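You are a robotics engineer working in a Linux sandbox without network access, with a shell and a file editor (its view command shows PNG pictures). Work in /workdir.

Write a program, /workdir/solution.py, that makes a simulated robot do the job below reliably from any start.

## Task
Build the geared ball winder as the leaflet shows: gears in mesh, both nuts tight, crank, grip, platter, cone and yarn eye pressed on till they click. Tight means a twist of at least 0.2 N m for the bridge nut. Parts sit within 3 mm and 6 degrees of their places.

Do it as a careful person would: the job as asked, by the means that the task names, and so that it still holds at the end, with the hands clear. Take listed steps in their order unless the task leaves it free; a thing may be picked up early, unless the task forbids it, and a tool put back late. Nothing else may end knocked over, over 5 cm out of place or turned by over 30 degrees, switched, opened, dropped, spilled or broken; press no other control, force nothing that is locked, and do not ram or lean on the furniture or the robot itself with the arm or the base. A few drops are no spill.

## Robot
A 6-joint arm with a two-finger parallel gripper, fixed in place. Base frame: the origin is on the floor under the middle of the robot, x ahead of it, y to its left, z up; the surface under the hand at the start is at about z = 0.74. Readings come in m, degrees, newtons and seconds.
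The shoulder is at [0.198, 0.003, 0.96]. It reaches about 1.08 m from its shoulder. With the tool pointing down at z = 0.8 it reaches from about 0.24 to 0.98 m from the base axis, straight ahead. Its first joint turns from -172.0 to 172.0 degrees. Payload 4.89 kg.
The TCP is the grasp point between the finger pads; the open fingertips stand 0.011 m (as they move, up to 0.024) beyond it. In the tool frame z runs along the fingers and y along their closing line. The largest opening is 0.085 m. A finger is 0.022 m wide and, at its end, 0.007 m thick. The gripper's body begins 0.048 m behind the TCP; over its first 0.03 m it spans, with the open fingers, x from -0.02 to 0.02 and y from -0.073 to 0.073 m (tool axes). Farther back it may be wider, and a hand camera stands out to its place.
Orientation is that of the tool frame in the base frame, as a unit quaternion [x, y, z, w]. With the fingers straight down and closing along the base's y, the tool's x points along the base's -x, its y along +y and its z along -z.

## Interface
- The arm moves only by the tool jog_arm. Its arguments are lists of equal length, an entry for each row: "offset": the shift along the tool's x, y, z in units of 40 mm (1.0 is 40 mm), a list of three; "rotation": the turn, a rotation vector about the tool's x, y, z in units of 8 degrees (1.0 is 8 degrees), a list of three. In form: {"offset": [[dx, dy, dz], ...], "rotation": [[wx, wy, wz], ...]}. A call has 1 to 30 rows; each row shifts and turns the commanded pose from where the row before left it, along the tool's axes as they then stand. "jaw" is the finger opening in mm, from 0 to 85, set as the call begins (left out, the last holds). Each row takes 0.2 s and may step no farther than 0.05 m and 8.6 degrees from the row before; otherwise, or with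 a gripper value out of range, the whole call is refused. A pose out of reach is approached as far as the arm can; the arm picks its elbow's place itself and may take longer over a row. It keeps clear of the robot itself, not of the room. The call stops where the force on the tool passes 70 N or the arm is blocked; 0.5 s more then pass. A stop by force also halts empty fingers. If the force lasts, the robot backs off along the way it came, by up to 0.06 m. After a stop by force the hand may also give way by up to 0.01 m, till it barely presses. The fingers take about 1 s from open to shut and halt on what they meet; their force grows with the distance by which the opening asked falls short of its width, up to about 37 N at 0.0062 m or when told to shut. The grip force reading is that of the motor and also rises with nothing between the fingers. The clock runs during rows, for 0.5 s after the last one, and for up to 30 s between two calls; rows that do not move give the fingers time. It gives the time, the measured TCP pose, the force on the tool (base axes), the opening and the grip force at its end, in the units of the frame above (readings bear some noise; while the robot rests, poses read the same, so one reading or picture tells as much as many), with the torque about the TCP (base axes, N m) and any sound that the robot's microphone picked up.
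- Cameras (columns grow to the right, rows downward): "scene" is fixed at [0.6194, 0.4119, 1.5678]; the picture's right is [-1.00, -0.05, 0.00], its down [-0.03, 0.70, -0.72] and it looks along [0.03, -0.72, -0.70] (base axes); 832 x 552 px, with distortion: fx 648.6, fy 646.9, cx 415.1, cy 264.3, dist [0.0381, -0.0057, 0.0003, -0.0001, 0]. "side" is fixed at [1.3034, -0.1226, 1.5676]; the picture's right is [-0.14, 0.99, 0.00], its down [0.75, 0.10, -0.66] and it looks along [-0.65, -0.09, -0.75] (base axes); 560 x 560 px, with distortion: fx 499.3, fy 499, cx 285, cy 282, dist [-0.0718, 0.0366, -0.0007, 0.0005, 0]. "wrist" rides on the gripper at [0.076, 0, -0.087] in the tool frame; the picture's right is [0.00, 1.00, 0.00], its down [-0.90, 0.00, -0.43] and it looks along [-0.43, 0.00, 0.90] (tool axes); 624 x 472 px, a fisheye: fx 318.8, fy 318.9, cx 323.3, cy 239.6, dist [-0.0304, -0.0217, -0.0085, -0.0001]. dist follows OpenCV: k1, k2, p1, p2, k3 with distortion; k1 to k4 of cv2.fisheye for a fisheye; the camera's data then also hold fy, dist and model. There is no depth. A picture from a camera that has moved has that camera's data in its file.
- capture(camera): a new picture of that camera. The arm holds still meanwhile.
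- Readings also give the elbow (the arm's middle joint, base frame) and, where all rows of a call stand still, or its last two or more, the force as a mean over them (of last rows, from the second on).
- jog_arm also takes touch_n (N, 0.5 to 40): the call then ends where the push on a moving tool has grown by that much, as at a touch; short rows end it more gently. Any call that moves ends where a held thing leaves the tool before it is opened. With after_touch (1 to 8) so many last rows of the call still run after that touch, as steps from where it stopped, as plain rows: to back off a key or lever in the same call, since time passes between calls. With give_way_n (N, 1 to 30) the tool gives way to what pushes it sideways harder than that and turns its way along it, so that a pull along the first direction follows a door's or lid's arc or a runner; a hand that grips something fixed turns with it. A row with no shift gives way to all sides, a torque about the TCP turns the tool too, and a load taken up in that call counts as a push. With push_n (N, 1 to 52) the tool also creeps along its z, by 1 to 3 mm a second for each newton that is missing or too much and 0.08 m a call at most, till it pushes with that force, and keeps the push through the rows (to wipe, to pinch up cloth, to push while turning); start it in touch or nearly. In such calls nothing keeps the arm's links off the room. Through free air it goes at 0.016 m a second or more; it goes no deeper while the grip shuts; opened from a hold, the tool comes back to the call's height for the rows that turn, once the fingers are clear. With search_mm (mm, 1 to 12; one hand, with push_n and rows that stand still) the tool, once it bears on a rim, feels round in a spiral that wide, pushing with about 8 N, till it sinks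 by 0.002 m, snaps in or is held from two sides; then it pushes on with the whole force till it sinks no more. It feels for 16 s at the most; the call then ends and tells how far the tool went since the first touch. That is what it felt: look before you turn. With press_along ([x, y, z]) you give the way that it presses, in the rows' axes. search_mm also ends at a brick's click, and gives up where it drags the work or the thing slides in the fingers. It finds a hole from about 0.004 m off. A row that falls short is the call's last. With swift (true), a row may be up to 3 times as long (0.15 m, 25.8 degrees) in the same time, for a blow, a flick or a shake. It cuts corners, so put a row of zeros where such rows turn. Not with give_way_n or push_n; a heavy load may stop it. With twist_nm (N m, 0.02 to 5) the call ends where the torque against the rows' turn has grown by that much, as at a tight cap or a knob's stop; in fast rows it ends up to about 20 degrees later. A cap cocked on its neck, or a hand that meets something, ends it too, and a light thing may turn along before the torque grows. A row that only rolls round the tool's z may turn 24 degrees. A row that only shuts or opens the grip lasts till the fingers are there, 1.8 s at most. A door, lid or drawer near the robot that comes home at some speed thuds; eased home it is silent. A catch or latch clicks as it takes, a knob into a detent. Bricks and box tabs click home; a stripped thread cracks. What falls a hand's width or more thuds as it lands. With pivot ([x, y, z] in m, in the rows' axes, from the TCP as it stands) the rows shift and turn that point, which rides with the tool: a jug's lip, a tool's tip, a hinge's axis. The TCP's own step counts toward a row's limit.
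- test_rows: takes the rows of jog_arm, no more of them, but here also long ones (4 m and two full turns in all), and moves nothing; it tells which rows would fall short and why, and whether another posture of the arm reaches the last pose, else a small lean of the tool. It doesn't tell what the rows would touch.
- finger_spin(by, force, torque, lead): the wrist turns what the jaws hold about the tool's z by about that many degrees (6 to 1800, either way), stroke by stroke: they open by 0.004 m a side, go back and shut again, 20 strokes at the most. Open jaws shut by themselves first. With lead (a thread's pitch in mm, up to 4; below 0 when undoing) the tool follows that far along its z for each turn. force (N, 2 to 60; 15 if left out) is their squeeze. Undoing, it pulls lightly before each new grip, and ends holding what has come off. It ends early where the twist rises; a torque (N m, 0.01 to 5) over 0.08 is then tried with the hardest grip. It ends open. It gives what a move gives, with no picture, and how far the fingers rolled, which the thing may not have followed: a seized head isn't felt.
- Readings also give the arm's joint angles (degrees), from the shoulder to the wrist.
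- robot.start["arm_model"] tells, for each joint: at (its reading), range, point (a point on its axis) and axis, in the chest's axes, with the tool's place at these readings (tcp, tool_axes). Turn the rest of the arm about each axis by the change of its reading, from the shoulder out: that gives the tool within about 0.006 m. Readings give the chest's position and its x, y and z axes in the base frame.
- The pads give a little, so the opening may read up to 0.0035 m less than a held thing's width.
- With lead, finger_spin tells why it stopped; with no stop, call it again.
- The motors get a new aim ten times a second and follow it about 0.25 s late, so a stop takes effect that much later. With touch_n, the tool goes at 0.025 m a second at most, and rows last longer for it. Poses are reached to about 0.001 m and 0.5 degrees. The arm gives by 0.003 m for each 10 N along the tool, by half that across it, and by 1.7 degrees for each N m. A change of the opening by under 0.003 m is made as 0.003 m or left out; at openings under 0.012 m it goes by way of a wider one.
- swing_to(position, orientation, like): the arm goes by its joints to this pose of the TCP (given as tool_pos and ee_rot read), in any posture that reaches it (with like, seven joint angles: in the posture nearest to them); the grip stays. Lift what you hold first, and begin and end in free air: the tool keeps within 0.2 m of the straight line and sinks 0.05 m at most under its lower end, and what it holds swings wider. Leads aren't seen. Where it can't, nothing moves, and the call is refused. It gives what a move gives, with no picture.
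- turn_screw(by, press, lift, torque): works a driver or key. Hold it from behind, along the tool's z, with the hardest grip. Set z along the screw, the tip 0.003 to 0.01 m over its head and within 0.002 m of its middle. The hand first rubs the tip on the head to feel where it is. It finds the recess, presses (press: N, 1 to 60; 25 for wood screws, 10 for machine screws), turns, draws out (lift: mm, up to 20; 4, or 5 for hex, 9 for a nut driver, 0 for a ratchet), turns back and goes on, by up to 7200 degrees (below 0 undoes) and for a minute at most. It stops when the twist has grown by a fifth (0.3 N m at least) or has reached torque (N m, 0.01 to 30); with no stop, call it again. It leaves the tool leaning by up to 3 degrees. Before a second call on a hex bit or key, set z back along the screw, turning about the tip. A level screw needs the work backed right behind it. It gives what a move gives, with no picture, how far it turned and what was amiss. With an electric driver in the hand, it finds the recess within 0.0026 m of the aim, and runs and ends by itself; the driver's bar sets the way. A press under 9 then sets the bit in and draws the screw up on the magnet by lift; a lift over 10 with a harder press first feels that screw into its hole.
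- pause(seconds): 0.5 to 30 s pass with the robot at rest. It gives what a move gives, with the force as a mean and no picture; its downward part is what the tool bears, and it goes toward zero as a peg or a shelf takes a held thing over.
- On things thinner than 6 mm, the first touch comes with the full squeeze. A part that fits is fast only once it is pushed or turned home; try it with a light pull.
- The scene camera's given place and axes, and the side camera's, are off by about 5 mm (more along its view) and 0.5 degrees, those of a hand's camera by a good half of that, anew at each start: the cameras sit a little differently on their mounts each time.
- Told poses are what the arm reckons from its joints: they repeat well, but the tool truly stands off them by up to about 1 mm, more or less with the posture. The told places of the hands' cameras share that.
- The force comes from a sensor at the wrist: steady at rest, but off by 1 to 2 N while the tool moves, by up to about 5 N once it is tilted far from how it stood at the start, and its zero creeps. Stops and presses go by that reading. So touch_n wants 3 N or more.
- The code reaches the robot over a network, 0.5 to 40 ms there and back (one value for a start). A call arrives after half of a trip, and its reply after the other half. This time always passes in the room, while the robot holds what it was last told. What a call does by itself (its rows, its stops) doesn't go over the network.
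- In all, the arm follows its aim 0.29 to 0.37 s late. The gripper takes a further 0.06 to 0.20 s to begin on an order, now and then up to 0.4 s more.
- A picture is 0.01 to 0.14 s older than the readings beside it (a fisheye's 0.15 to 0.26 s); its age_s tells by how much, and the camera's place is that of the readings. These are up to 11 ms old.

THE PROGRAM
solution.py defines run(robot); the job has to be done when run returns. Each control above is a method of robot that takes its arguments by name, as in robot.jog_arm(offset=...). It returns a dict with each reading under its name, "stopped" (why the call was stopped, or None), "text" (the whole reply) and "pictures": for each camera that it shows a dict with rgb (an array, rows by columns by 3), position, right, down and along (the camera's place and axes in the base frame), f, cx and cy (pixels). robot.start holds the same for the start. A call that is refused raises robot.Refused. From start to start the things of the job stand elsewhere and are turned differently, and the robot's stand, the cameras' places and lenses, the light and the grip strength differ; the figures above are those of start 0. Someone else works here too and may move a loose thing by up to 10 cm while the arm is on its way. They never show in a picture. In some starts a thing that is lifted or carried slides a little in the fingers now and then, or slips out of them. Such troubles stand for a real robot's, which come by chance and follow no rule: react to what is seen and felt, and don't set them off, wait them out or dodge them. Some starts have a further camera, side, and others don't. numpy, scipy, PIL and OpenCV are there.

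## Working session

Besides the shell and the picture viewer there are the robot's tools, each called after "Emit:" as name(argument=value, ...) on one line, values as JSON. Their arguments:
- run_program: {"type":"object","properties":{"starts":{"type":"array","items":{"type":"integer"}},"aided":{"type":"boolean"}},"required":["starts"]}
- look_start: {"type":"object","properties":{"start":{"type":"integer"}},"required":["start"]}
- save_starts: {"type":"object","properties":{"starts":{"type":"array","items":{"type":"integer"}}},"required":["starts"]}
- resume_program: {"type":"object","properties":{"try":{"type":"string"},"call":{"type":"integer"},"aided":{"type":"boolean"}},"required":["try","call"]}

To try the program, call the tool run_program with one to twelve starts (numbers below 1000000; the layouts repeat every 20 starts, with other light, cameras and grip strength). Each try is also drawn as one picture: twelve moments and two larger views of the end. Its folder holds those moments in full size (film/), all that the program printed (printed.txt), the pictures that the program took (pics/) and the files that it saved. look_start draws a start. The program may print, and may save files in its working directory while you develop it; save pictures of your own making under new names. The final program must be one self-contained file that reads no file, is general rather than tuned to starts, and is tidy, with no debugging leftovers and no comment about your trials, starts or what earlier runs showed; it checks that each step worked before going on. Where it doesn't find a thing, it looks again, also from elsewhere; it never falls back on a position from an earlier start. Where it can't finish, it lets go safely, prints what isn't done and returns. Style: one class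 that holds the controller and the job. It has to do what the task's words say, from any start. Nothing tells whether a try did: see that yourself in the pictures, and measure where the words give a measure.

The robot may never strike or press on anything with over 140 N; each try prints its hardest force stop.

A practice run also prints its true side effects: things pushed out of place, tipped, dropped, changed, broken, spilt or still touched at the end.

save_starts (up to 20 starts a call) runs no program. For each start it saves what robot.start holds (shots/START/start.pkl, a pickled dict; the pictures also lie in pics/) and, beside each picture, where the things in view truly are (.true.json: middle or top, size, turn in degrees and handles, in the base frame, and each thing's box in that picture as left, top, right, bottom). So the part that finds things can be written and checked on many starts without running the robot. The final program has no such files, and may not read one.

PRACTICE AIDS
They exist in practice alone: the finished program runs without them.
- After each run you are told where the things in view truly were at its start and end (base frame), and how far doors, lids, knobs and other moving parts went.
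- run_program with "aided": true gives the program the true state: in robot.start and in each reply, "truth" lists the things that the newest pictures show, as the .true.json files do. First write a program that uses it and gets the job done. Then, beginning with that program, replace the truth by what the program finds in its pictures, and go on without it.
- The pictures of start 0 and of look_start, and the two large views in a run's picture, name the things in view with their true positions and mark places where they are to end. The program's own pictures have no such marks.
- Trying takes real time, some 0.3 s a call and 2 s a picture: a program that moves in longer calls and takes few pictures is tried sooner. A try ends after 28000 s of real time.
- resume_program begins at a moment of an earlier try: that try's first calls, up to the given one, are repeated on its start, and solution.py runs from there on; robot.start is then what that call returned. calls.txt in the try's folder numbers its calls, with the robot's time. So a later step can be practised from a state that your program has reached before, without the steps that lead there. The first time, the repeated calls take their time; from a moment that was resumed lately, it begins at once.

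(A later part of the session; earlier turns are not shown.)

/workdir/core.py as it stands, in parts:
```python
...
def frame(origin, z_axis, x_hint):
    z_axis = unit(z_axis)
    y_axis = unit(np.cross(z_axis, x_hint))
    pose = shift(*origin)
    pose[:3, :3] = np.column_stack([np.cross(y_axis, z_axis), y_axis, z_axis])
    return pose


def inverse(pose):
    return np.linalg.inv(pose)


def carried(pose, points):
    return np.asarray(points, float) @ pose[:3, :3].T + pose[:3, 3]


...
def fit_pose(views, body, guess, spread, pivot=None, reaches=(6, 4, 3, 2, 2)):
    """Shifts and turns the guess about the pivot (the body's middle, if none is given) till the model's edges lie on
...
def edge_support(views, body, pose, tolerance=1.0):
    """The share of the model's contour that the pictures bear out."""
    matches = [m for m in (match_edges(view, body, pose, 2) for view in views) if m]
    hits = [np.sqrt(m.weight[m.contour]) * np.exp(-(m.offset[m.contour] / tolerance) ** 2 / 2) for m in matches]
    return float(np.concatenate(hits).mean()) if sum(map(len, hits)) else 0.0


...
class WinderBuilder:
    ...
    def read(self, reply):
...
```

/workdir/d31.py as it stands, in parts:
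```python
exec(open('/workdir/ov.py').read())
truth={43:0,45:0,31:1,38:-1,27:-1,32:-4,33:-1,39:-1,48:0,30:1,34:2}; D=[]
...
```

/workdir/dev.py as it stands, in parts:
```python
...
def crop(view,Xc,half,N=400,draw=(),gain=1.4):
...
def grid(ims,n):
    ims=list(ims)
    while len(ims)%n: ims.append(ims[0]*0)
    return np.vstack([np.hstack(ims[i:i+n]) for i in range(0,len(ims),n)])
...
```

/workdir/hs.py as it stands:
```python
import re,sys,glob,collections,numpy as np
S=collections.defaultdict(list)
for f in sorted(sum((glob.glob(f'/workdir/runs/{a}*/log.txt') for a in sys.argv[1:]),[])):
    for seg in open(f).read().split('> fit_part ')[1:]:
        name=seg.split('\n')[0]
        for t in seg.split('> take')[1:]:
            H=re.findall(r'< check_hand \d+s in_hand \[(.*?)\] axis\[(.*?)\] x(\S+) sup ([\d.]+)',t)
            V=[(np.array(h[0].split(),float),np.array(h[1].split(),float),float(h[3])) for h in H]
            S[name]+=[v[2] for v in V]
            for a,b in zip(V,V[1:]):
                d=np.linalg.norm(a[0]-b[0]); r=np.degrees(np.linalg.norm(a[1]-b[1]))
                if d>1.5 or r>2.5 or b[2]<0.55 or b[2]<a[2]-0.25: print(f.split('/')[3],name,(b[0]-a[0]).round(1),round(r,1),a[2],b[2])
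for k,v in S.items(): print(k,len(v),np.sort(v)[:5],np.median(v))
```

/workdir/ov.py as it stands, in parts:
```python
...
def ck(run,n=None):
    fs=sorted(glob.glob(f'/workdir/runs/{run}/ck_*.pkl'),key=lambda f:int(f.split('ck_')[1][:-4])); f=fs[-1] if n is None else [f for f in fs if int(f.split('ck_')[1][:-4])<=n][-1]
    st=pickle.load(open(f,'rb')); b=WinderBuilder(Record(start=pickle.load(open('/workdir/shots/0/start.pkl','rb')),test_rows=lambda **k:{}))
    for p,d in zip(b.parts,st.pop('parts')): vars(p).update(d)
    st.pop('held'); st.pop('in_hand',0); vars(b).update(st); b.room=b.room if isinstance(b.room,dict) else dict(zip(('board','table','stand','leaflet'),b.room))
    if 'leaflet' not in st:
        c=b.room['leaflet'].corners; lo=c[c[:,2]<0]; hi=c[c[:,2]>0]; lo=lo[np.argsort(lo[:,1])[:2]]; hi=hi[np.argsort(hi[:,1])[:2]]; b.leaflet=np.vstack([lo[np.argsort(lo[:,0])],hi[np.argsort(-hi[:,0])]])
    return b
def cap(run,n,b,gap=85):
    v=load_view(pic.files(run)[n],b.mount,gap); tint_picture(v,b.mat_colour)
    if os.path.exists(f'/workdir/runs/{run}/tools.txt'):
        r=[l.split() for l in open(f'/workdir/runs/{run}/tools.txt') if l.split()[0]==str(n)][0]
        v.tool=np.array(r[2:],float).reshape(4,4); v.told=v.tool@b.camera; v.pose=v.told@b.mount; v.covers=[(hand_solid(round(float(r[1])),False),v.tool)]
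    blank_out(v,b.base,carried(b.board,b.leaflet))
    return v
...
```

```bash
cd /workdir && awk '/#496 /,/#546 /' runs/031_start69/log.txt | cut -c1-200; grep -n -i -A12 "side effect\|truly" runs/031_start69/printed.txt | head -40
```

```text
  #496 t1099 jog_ar10 {'touch_n': 7} p[400.   64.   51.1] F[-0.7 -0.3  0.1] g27.7   
  #497 t1101 jog_ar7 {'jaw': 0} p[400.   63.9  51.2] F[-0.9 -0.4  0.2] g11.5   
< close_on 6s  sup 0.69 0.55
  #498 t1103 jog_ar7 {'touch_n': 8} p[400.   64.2  81. ] F[-0.5 -0.7 -1.2] g11.5   
  #499 t1104 jog_ar1  p[400.   64.2  81.1] F[-0.5 -0.5 -1.3] g11.5   
  #500 capture
> check_hand
< check_hand 9s in_hand [ 0.35 -0.65 70.06] axis[-0.01  0.01 -1.  ] x120.0 sup 0.47  n65 
< take 17s  
> hover
  #502 t1114 jog_ar30  p[154.4 -33.4 101.3] F[-1.2 -0.7 -0.8] g11.5   
  #503 t1116 jog_ar8  p[103.2 -52.4  83.4] F[-2.1  0.2 18.5] g11.5   
  #504 t1117 jog_ar1  p[103.3 -52.3  83.3] F[-2.1 -0.1 18.6] g11.5   
  #505 capture
> check_hand
< check_hand 5s in_hand [-1.19 -0.27 69.94] axis[-0.03 -0.01 -1.  ] x120.0 sup 0.61  n33 
> align
< align 1s [ 608.36 -388.77  768.61] -134.83 sup 0.92
  #507 t1119 jog_ar1  p[101.9 -57.9  74.7] F[-2.3  1.2 18.3] g11.5   
  #508 t1120 jog_ar1  p[101.9 -57.9  74.7] F[-2.3  1.  18.2] g11.5   
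  #509 capture
> check_hand
< check_hand 13s in_hand [-49.01   1.62  69.12] axis[ 0.6  -0.03 -0.8 ] x111.9 sup 0.77  n97 
> align
< align 1s [ 608.31 -388.71  768.63] -134.88 sup 0.90
  #513 t1129 jog_ar18  p[104.5 -53.   80.7] F[-0.4 -0.1 -0.7] g11.5   
  #514 t1129 jog_ar1  p[104.5 -53.1  80.6] F[-0.5 -0.  -1. ] g11.5   
  #515 capture
> check_hand
< check_hand 8s in_hand [-56.34   1.83  57.33] axis[ 0.65 -0.04 -0.76] x110.3 sup 0.72  n65 
> align
< align 1s [ 608.4  -388.21  768.7 ] -134.82 sup 0.81
  #519 t1133 jog_ar1  p[ 97.4 -54.6  85.7] F[-0.6 -0.4 -0.8] g11.5   
  #520 t1134 jog_ar1  p[ 97.1 -55.1  85.6] F[-0.7 -0.6 -1.4] g11.5   
  #521 capture
> check_hand
< check_hand 5s in_hand [-56.36   1.87  57.39] axis[ 0.65 -0.04 -0.76] x110.3 sup 0.71  n33 
> align
< align 1s [ 608.54 -388.2   768.76] -134.79 sup 0.85
< hover RAISED RuntimeError('the pillar could not be lined up with its place') []
> recover
  #522 t1137 jog_ar2  p[ 97.1 -55.3  85.5] F[-0.8 -0.7 -1.4] g11.5   
  #523 t1138 jog_ar1  p[ 97.  -55.4  95.6] F[-0.9 -0.4 -1.6] g11.5   
< recover 1s  
> hover
  #527 t1139 jog_ar1  p[ 98.  -55.2  85.5] F[-0.4  0.  -1.4] g11.5   
  #528 t1140 jog_ar1  p[ 98.  -55.4  85.4] F[-0.4 -0.1 -1.3] g11.5   
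  #529 capture
> check_hand
< check_hand 8s in_hand [-56.35   0.78  57.54] axis[ 0.65 -0.02 -0.76] x111.4 sup 0.65  n65 
> align
< align 1s [ 608.44 -388.35  768.81] -134.81 sup 0.85
  #532 t1143 jog_ar1  p[ 97.8 -55.4  85.2] F[-0.6 -0.2 -0.8] g11.5   
< hover 15s  
> insert
  #533 t1146 jog_ar10 {'touch_n': 6} p[ 98.1 -55.8  62.9] F[-0.3 -0.2 -0.6] g11.5   
< insert 1s over -1.5 [103.35 -54.34 -17.46] tilt0.1 yaw89.8 
> let_go
  #536 t1148 jog_ar3 {'jaw': 19.0} p[ 98.1 -55.8  62.9] F[-0.2 -0.2 -0.4] g19.6   
  #537 t1149 jog_ar4  p[121.  -43.1  93.5] F[-0.3 -0.3 -0.9] g19.6   
< let_go 2s  
> check_seat pillar
  #538 t1150 jog_ar1  p[120.7 -43.1  93.5] F[-0.3 -0.2 -1.1] g19.6   
  #539 capture
> align
< align 1s [ 608.24 -388.35  768.86] -134.81 sup 0.96
< check_seat 3s doubt True off [-0.2 -0.3  0.9] turned 0.3 [102.78 -54.28 -15.09] tilt0.3 yaw89.8  sup 0.40 0.38 0.35 0.36 0.35
> locate pillar
> confirm pillar
  #541 t1154 jog_ar10 {'jaw': 85} p[112.  -43.7 128.4] F[-1.  -0.6 -0.6] g84.8   
  #542 t1154 jog_ar1  p[112.2 -43.6 128.3] F[-0.9 -0.6 -0.5] g84.8   
  #543 capture
  #545 t1158 jog_ar13 {'jaw': 85} p[ 91.4 -45.  128.7] F[-0.9 -0.7  0. ] g84.8   
  #546 t1159 jog_ar1  p[ 91.4 -45.4 128.6] F[-0.8 -0.6 -0.2] g84.8   
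```

```bash
cd /workdir && cat > d28.py <<'E'
exec(open('/workdir/ov.py').read())
run=sys.argv[1]; ims=[]
for n in map(int,sys.argv[2:]):
    b=ck(run,n); v=cap(run,n,b); im=np.uint8(v.rgb[...,::-1]).copy(); cv2.putText(im,str(n),(5,20),0,0.7,(0,0,255),2); ims.append(im)
while len(ims)%3: ims.append(ims[0]*0)
cv2.imwrite('v/a.png',np.vstack([np.hstack(ims[i:i+3]) for i in range(0,len(ims),3)]))
E
OMP_NUM_THREADS=1 python3 d28.py 031_start69 500 505 509 515 529 539
```

```text
(no output)
```

View /workdir/v/a.png

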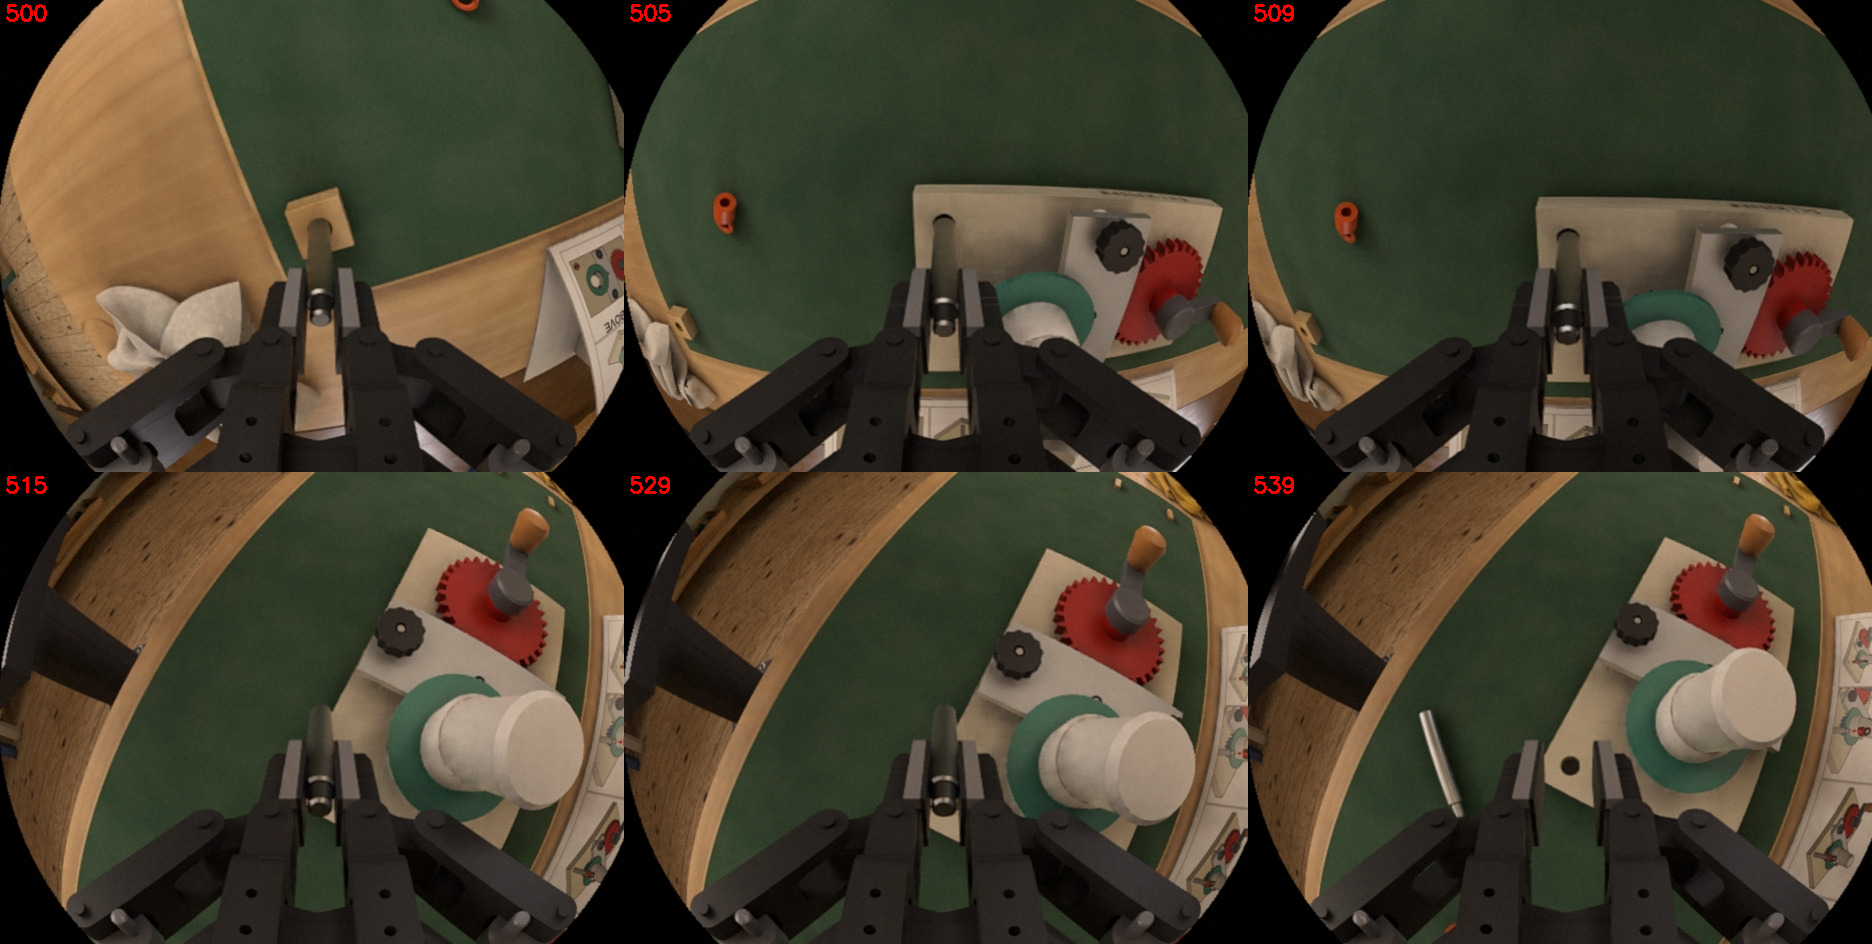

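```bash
cd /workdir && cat src/a_geom.py | sed -n 150,300p; python3 hs.py 031 | tail -40; cat d27.py
```

```text
    inward = piece_distances(body, carried(inverse(relative), [other.middle])).min()
    if inward > other.radius + far:
        return far
    return min(far, piece_distances(other, carried(relative, body.probes)).min(),
               piece_distances(body, carried(inverse(relative), other.probes)).min())


def lowest(body, pose):
    return carried(pose, body.corners)[:, 2].min()


def hidden(body, points, eye):
    """Which points the body hides from the eye, all in the body's frame."""
    near = points @ body.planes[:, :3].T + body.planes[:, 3] + 0.08
    far = body.planes[:, :3] @ eye + body.planes[:, 3]
    crossing = near / np.where(near == far, 1e-9, near - far)
    enter = np.where(near > 0, np.where(far < 0, crossing, 2.0), 0.0)
    leave = np.where((near <= 0) & (far > 0), crossing, 1.0)
    return np.any(np.maximum.reduceat(enter, body.starts, axis=1) < np.minimum.reduceat(leave, body.starts, axis=1),
                  axis=1)


def visible_edges(body, eye, limit):
    """Edge points that the eye sees, their tangents, and whether they lie on a contour or a hole's rim."""
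    sight = unit(eye - body.points)
    left, right = np.sum(body.left * sight, axis=1), np.sum(body.right * sight, axis=1)
    contour = (left * right < 0) | ((left == right) & (left > 0.4))
    chosen = np.flatnonzero(contour | (body.sharp & (np.maximum(left, right) > 0.15)))[:2 * limit]
    chosen = chosen[~hidden(body, body.points[chosen], eye)][:limit]
    return body.points[chosen], body.tangents[chosen], contour[chosen]


# ---------------------------------------------------------------- cameras

def make_view(picture):
    axes = np.column_stack([picture["right"], picture["down"], picture["along"]])
    pose = shift(*np.multiply(picture["position"], 1000))
    pose[:3, :3] = Rotation.from_matrix(axes).as_matrix()
    return Record(rgb=np.asarray(picture["rgb"], np.float32), pose=pose, fisheye=picture.get("model") == "fisheye",
                  focal=np.array([picture["f"], picture.get("fy", picture["f"])]),
                  centre=np.array([picture["cx"], picture["cy"]]), dist=np.asarray(picture.get("dist", np.zeros(5))),
                  covers=[])


def to_pixels(view, local):
    """Pixels of points given in the camera's frame."""
    xy, depth, k = local[..., :2], local[..., 2:], view.dist
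    if view.fisheye:
        radius = np.linalg.norm(xy, axis=-1, keepdims=True) + 1e-9
        theta = np.arctan2(radius, depth)
        t = np.minimum(theta, 1.25) ** 2
        xy = xy / radius * theta * (1 + t * (k[0] + t * (k[1] + t * (k[2] + t * k[3]))))
    else:
        xy = xy / np.maximum(depth, 1.0)
        t = np.minimum(np.sum(xy * xy, axis=-1, keepdims=True), 1.0)
        xy = xy * (1 + t * (k[0] + t * (k[1] + t * k[4])))
    return xy * view.focal + view.centre


def project(view, points):
    return to_pixels(view, carried(inverse(view.pose), points))


def in_picture(view, pixels, margin=4):
    inside = np.all((pixels > margin) & (pixels < np.array(view.rgb.shape[1::-1]) - 1 - margin), axis=-1)
    if view.fisheye:
        inside &= np.linalg.norm((pixels - view.centre) / view.focal, axis=-1) < 1.0
    return inside


def sample(image, pixels):
    return cv2.remap(image, np.asarray(pixels, np.float32), None, cv2.INTER_LINEAR, borderMode=cv2.BORDER_REPLICATE)


# ---------------------------------------------------------------- fitting models to edges

def match_edges(view, body, pose, reach, limit=350):
    """Pairs the body's visible edge points with picture edges up to reach pixels across them."""
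    local = inverse(view.pose) @ pose
    points, tangents, contour = visible_edges(body, inverse(local)[:3, 3], limit)
    pixels = to_pixels(view, carried(local, points))
    along = to_pixels(view, carried(local, points + 0.1 * tangents)) - pixels
    keep = in_picture(view, pixels)
    for cover, cover_pose in view.covers:
        into = inverse(cover_pose)
        keep &= ~hidden(cover, carried(into @ pose, points), carried(into, view.pose[:3, 3]))
    if keep.sum() < 8:
        return None
    points, pixels, along, contour = points[keep], pixels[keep], unit(along[keep]), contour[keep]
    across = along[:, ::-1] * (1, -1)
    steps = np.arange(-reach - 1.5, reach + 1.6, 0.5)
    line = pixels[:, None] + steps[:, None] * across[:, None]
    profile = sum(sample(view.rgb, line + k * along[:, None]) for k in (-1, 0, 1)) / 3
    slope = np.linalg.norm(profile[:, 3:] - profile[:, :-3], axis=2)
    before, here, after = slope[:, :-2], slope[:, 1:-1], slope[:, 2:]
    places = (steps[3:] + steps[:-3])[1:-1] / 2
    merit = np.sqrt(np.minimum(here, 50)) * np.exp(-(places / reach) ** 2) * ((here >= before) & (here > after))
    best = np.arange(len(points)), merit.argmax(axis=1)
    offset = places[best[1]] + np.clip(0.25 * (after - before) / (2 * here - before - after + 1e-6), -0.25, 0.25)[best]
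    target = pixels + offset[:, None] * across
    ends = sample(view.rgb, target[:, None] + np.array([-1.5, 1.5])[:, None] * along[:, None])
    askew = np.linalg.norm(ends[:, 0] - ends[:, 1], axis=1) / 2
    weight = np.clip((here[best] - 2.5 - askew) / (3 + 0.05 * ends.mean(axis=(1, 2))), 0, 1) * (merit[best] > 0)
    weight *= np.clip(2.5 - 4 * askew / (here[best] + 1), 0, 1)
    return Record(points=points, across=across, target=target, offset=offset, weight=weight, contour=contour)


def edge_rows(view, match, pose_of, size):
    """Misfit across the matched edges and its slopes for a camera-frame pose that depends on size numbers."""
    def misfit(step):
        return np.sum((match.target - to_pixels(view, carried(pose_of(step), match.points))) * match.across, axis=1)
    base = misfit(np.zeros(size))
    return base, np.column_stack([(base - misfit(0.01 * e)) / 0.01 for e in np.eye(size)])


def robust_step(rows, scale, pull, spread):
    """A reweighted least-squares step from (misfit, slopes, weight) rows and a prior that pulls with that spread."""
    misfit, slopes, weight = (np.concatenate(column) for column in zip(*rows))
    prior = 1 / np.square(spread)
    step = np.zeros(len(prior))
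    for _ in range(4):
        w = weight / (1 + ((misfit - slopes @ step) / scale) ** 2) / (2 * scale) ** 2
        step = np.linalg.solve((slopes.T * w) @ slopes + np.diag(prior), slopes.T @ (w * misfit) + prior * pull)
    return step


def fit_pose(views, body, guess, spread, pivot=None, reaches=(6, 4, 3, 2, 2)):
    """Shifts and turns the guess about the pivot (the body's middle, if none is given) till the model's edges lie on
    the pictures' edges. The spread tells how far it may be off in each of its six ways."""
    if pivot is None:
        pivot = shift(*carried(guess, body.middle))
    rest, total = inverse(pivot) @ guess, np.zeros(6)
    for reach in reaches:
        rows = []
        for view in views:
            match = match_edges(view, body, nudged(pivot, total) @ rest, reach)
            if match:
                seen = inverse(view.pose) @ pivot
                rows.append((*edge_rows(view, match, lambda s: nudged(seen, total + s) @ rest, 6), match.weight))
        if rows:
            total = total + robust_step(rows, reach / 4, -total, np.add(spread, 1e-4))
    return nudged(pivot, total) @ rest


def edge_support(views, body, pose, tolerance=1.0):
    """The share of the model's contour that the pictures bear out."""
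    matches = [m for m in (match_edges(view, body, pose, 2) for view in views) if m]
    hits = [np.sqrt(m.weight[m.contour]) * np.exp(-(m.offset[m.contour] / tolerance) ** 2 / 2) for m in matches]
    return float(np.concatenate(hits).mean()) if sum(map(len, hits)) else 0.0

031_start69 middle gear [-1.3  0.  -1.3] 0.6 0.81 0.71
031_start69 cone [-37.1   0.2   4.2] 30.9 0.89 0.73
031_start69 pillar [-1.5  0.4 -0.1] 1.6 0.47 0.61
031_start69 pillar [-47.8   1.9  -0.8] 37.9 0.61 0.77
031_start69 pillar [ -7.3   0.2 -11.8] 3.7 0.77 0.72
031_start75 crank [0.  0.1 0.1] 0.0 0.46 0.41
large gear 24 [0.75 0.77 0.77 0.79 0.79] 0.81
small gear 24 [0.67 0.69 0.7  0.71 0.72] 0.745
middle gear 24 [0.71 0.74 0.74 0.77 0.78] 0.815
spacer 48 [0.63 0.68 0.68 0.69 0.69] 0.73
bridge 27 [0.86 0.88 0.88 0.88 0.89] 0.95
nut 51 [0.66 0.68 0.69 0.69 0.69] 0.74
platter 24 [0.73 0.76 0.77 0.78 0.78] 0.81
crank 30 [0.41 0.46 0.57 0.58 0.6 ] 0.675
cone 61 [0.65 0.73 0.75 0.75 0.77] 0.86
grip 50 [0.57 0.61 0.64 0.64 0.66] 0.74
pillar 29 [0.47 0.5  0.61 0.65 0.65] 0.71
eye 52 [0.59 0.62 0.62 0.62 0.63] 0.74
"""replays check_hand on all logged in-hand views"""
exec(open('/workdir/ov.py').read())
ims=[]; N=0; T=0
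for run in sys.argv[1:]:
    L=open(f'runs/{run}/log.txt').read()
    for m in re.finditer(r'< check_hand \d+s in_hand \[(.*?)\] axis\[(.*?)\] x(\S+) sup ([\d.]+)',L):
        n=int(re.findall(r'#(\d+) capture',L[:m.start()])[-1]); name=re.findall(r'> fit_part (.*)',L[:m.start()])[-1]
        b=ck(run,n); v=cap(run,n,b); p=b.named[name]; b.tool=v.tool; b.gap=float([l.split()[1] for l in open(f'runs/{run}/tools.txt') if l.split()[0]==str(n)][0])
        ax=np.array(m.group(2).split(),float); h=level(float(m.group(3)))
        if abs(ax[2])<0.5 and p.period: continue
        x=h-Z*(h@ax)/ax[2] if abs(ax[2])>0.5 else np.cross(ax,(0.3,0.5,0.8))
        q=frame(np.array(m.group(1).split(),float),ax,x); b.held=p; b.grasp=Record(tool=inverse(q),width=b.gap)
        t=time.time(); ok=b.check_hand(v); T+=time.time()-t; N+=1; v.covers=v.covers[:1]; s=edge_support([v],p.body,b.held_pose()); q2=inverse(b.grasp.tool)
        d=carried(q2,p.body.middle)-carried(q,p.body.middle); r=angle_between(q[:3,2],q2[:3,2])
        if length(d)>0.9 or r>2 or not ok:
            print(run,n,name,ok,m.group(4),round(s,2),d.round(1),round(r,1)); ims+=[crop(v,carried(b.held_pose(),p.body.middle),p.body.radius+10,240,o) for o in ([],[(p.body,b.tool@q)],[(p.body,b.held_pose())])]
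print(N,T/N)
cv2.imwrite('v/a.png',grid(ims+[ims[0]*0]*(-len(ims)%6),6))
```

```bash
cd /workdir && cat > d29.py <<'E'
exec(open('/workdir/ov.py').read())
run=sys.argv[1]; ims=[]
for n in map(int,sys.argv[2:]):
    b=ck(run,n); v=cap(run,n,b); p=b.named['pillar']
    res=[]
    for z in np.arange(55,100,1.):
        q=frame((0.3,-0.5,z),-Z,X); pose=v.tool@q
        f=fit_pose([v],p.head,pose,(1,0.3,0.5,0.5,1,0)); g=fit_pose([v],p.body,pose,(1,0.3,0.5,0.5,1,0))
        res.append((edge_support([v],p.head,f),edge_support([v],p.body,g),(inverse(v.tool)@f)[2,3],f,g))
    print(n,' '.join(f'{r[2]:.0f}:{r[0]:.2f}/{r[1]:.2f}' for r in res[::2]))
    best=max(res,key=first_of)
    c=carried(v.tool,(0,0,20))
    ims+=[crop(v,c,50,400,o) for o in ([],[(p.body,v.tool@frame((0.3,-0.5,70),-Z,X))],[(p.body,best[3])])]
cv2.imwrite('v/a.png',grid(ims,3))
E
OMP_NUM_THREADS=1 python3 d29.py 031_start69 500 505 509
```

```text
500 55:0.15/0.46 57:0.19/0.48 59:0.27/0.49 61:0.23/0.50 63:0.31/0.51 65:0.29/0.49 67:0.29/0.50 69:0.25/0.49 71:0.26/0.49 73:0.29/0.52 75:0.33/0.53 77:0.26/0.52 79:0.28/0.54 81:0.26/0.55 83:0.34/0.60 85:0.38/0.62 87:0.46/0.64 89:0.54/0.75 91:0.47/0.67 93:0.28/0.59 95:0.31/0.56 97:0.31/0.56 99:0.27/0.55
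505 55:0.25/0.52 56:0.23/0.51 60:0.33/0.53 60:0.32/0.52 63:0.26/0.51 65:0.27/0.56 67:0.37/0.56 69:0.28/0.52 71:0.21/0.53 73:0.25/0.53 75:0.27/0.54 77:0.28/0.55 79:0.41/0.58 81:0.39/0.57 83:0.59/0.73 84:0.55/0.71 87:0.16/0.65 89:0.35/0.69 91:0.28/0.67 93:0.30/0.64 95:0.22/0.62 97:0.22/0.62 99:0.20/0.59
509 55:0.22/0.50 57:0.26/0.47 59:0.23/0.43 62:0.35/0.46 63:0.40/0.49 65:0.31/0.47 67:0.34/0.48 69:0.24/0.51 71:0.22/0.53 73:0.23/0.55 75:0.37/0.60 78:0.45/0.54 79:0.72/0.62 80:0.72/0.52 82:0.39/0.52 85:0.34/0.46 87:0.29/0.45 89:0.22/0.39 91:0.19/0.35 93:0.23/0.34 95:0.23/0.33 97:0.29/0.36 99:0.36/0.39
```

View /workdir/v/a.png

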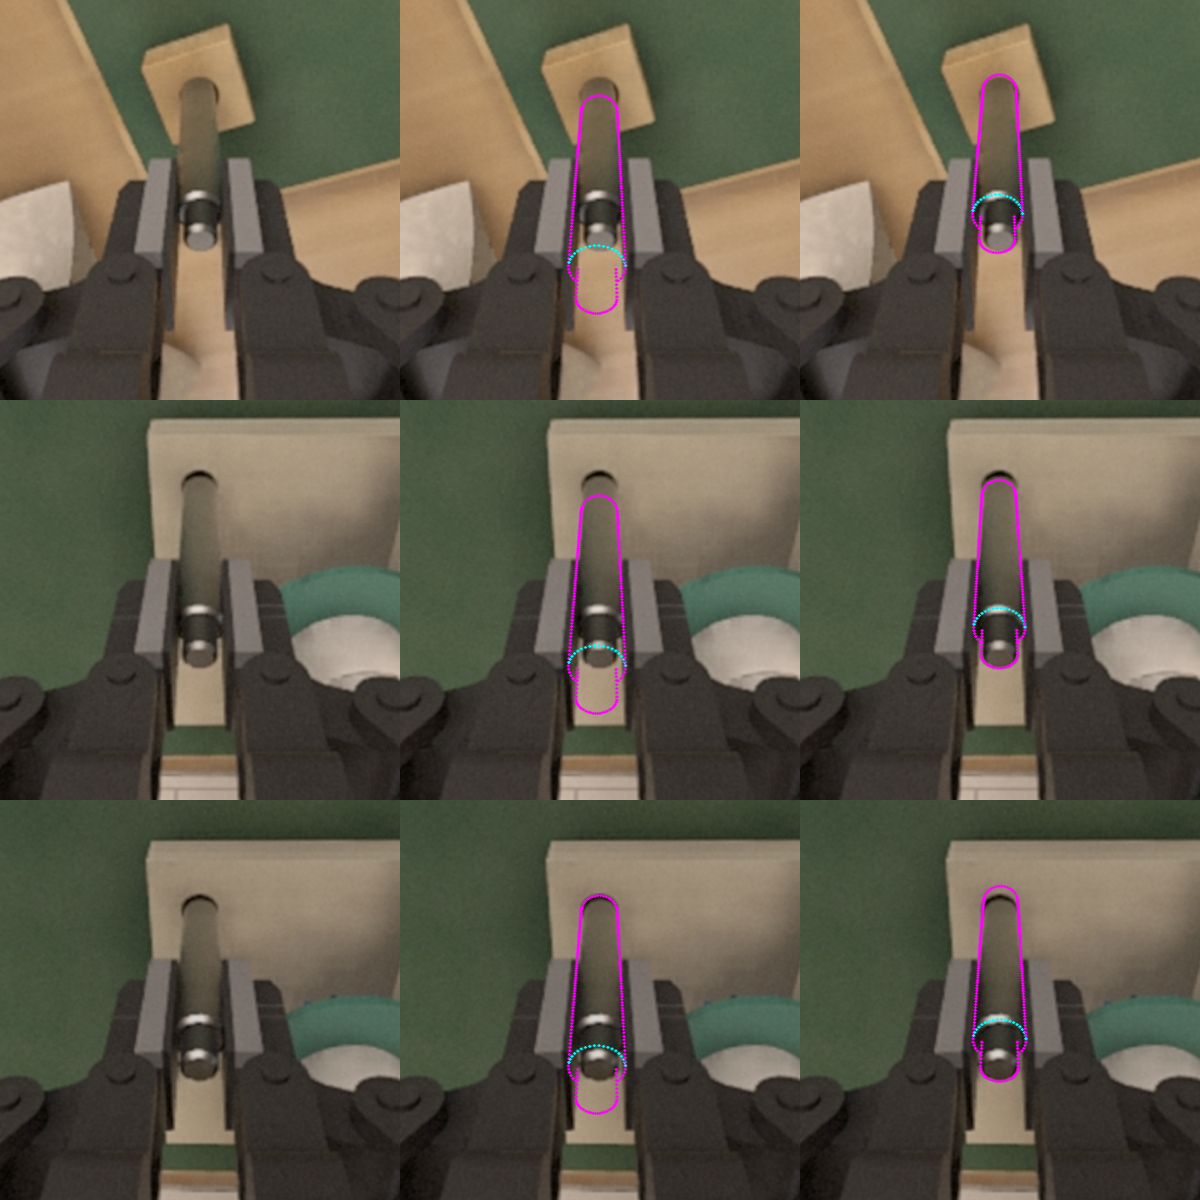

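```bash
cd /workdir && awk '/#574 /,/#590 /' runs/031_start69/log.txt | cut -c1-260; grep -n "^58[4-9]" runs/031_start69/calls.txt | cut -c1-600; grep -h "touch_n': 6" runs/03[01]*/log.txt | grep -vc TOUCH;  grep -h "touch_n': 6" runs/03[01]*/log.txt | grep -c TOUCH
```

```text
584:584 1228.6 s test_rows
585:585 1228.7 s test_rows
586:586 1228.8 s test_rows
587:587 1230.2 s jog_arm
588:588 1231.2 s jog_arm
589:589 1232.3 s jog_arm
120
225
```

```bash
cd /workdir && OMP_NUM_THREADS=1 python3 d28.py 031_start69 543 547 577 581 592 596
```

```text
Traceback (most recent call last):
  File "/workdir/d28.py", line 4, in <module>
    b=ck(run,n); v=cap(run,n,b); im=np.uint8(v.rgb[...,::-1]).copy(); cv2.putText(im,str(n),(5,20),0,0.7,(0,0,255),2); ims.append(im)
                   ~~~^^^^^^^^^
  File "<string>", line 12, in cap
KeyError: 592
```

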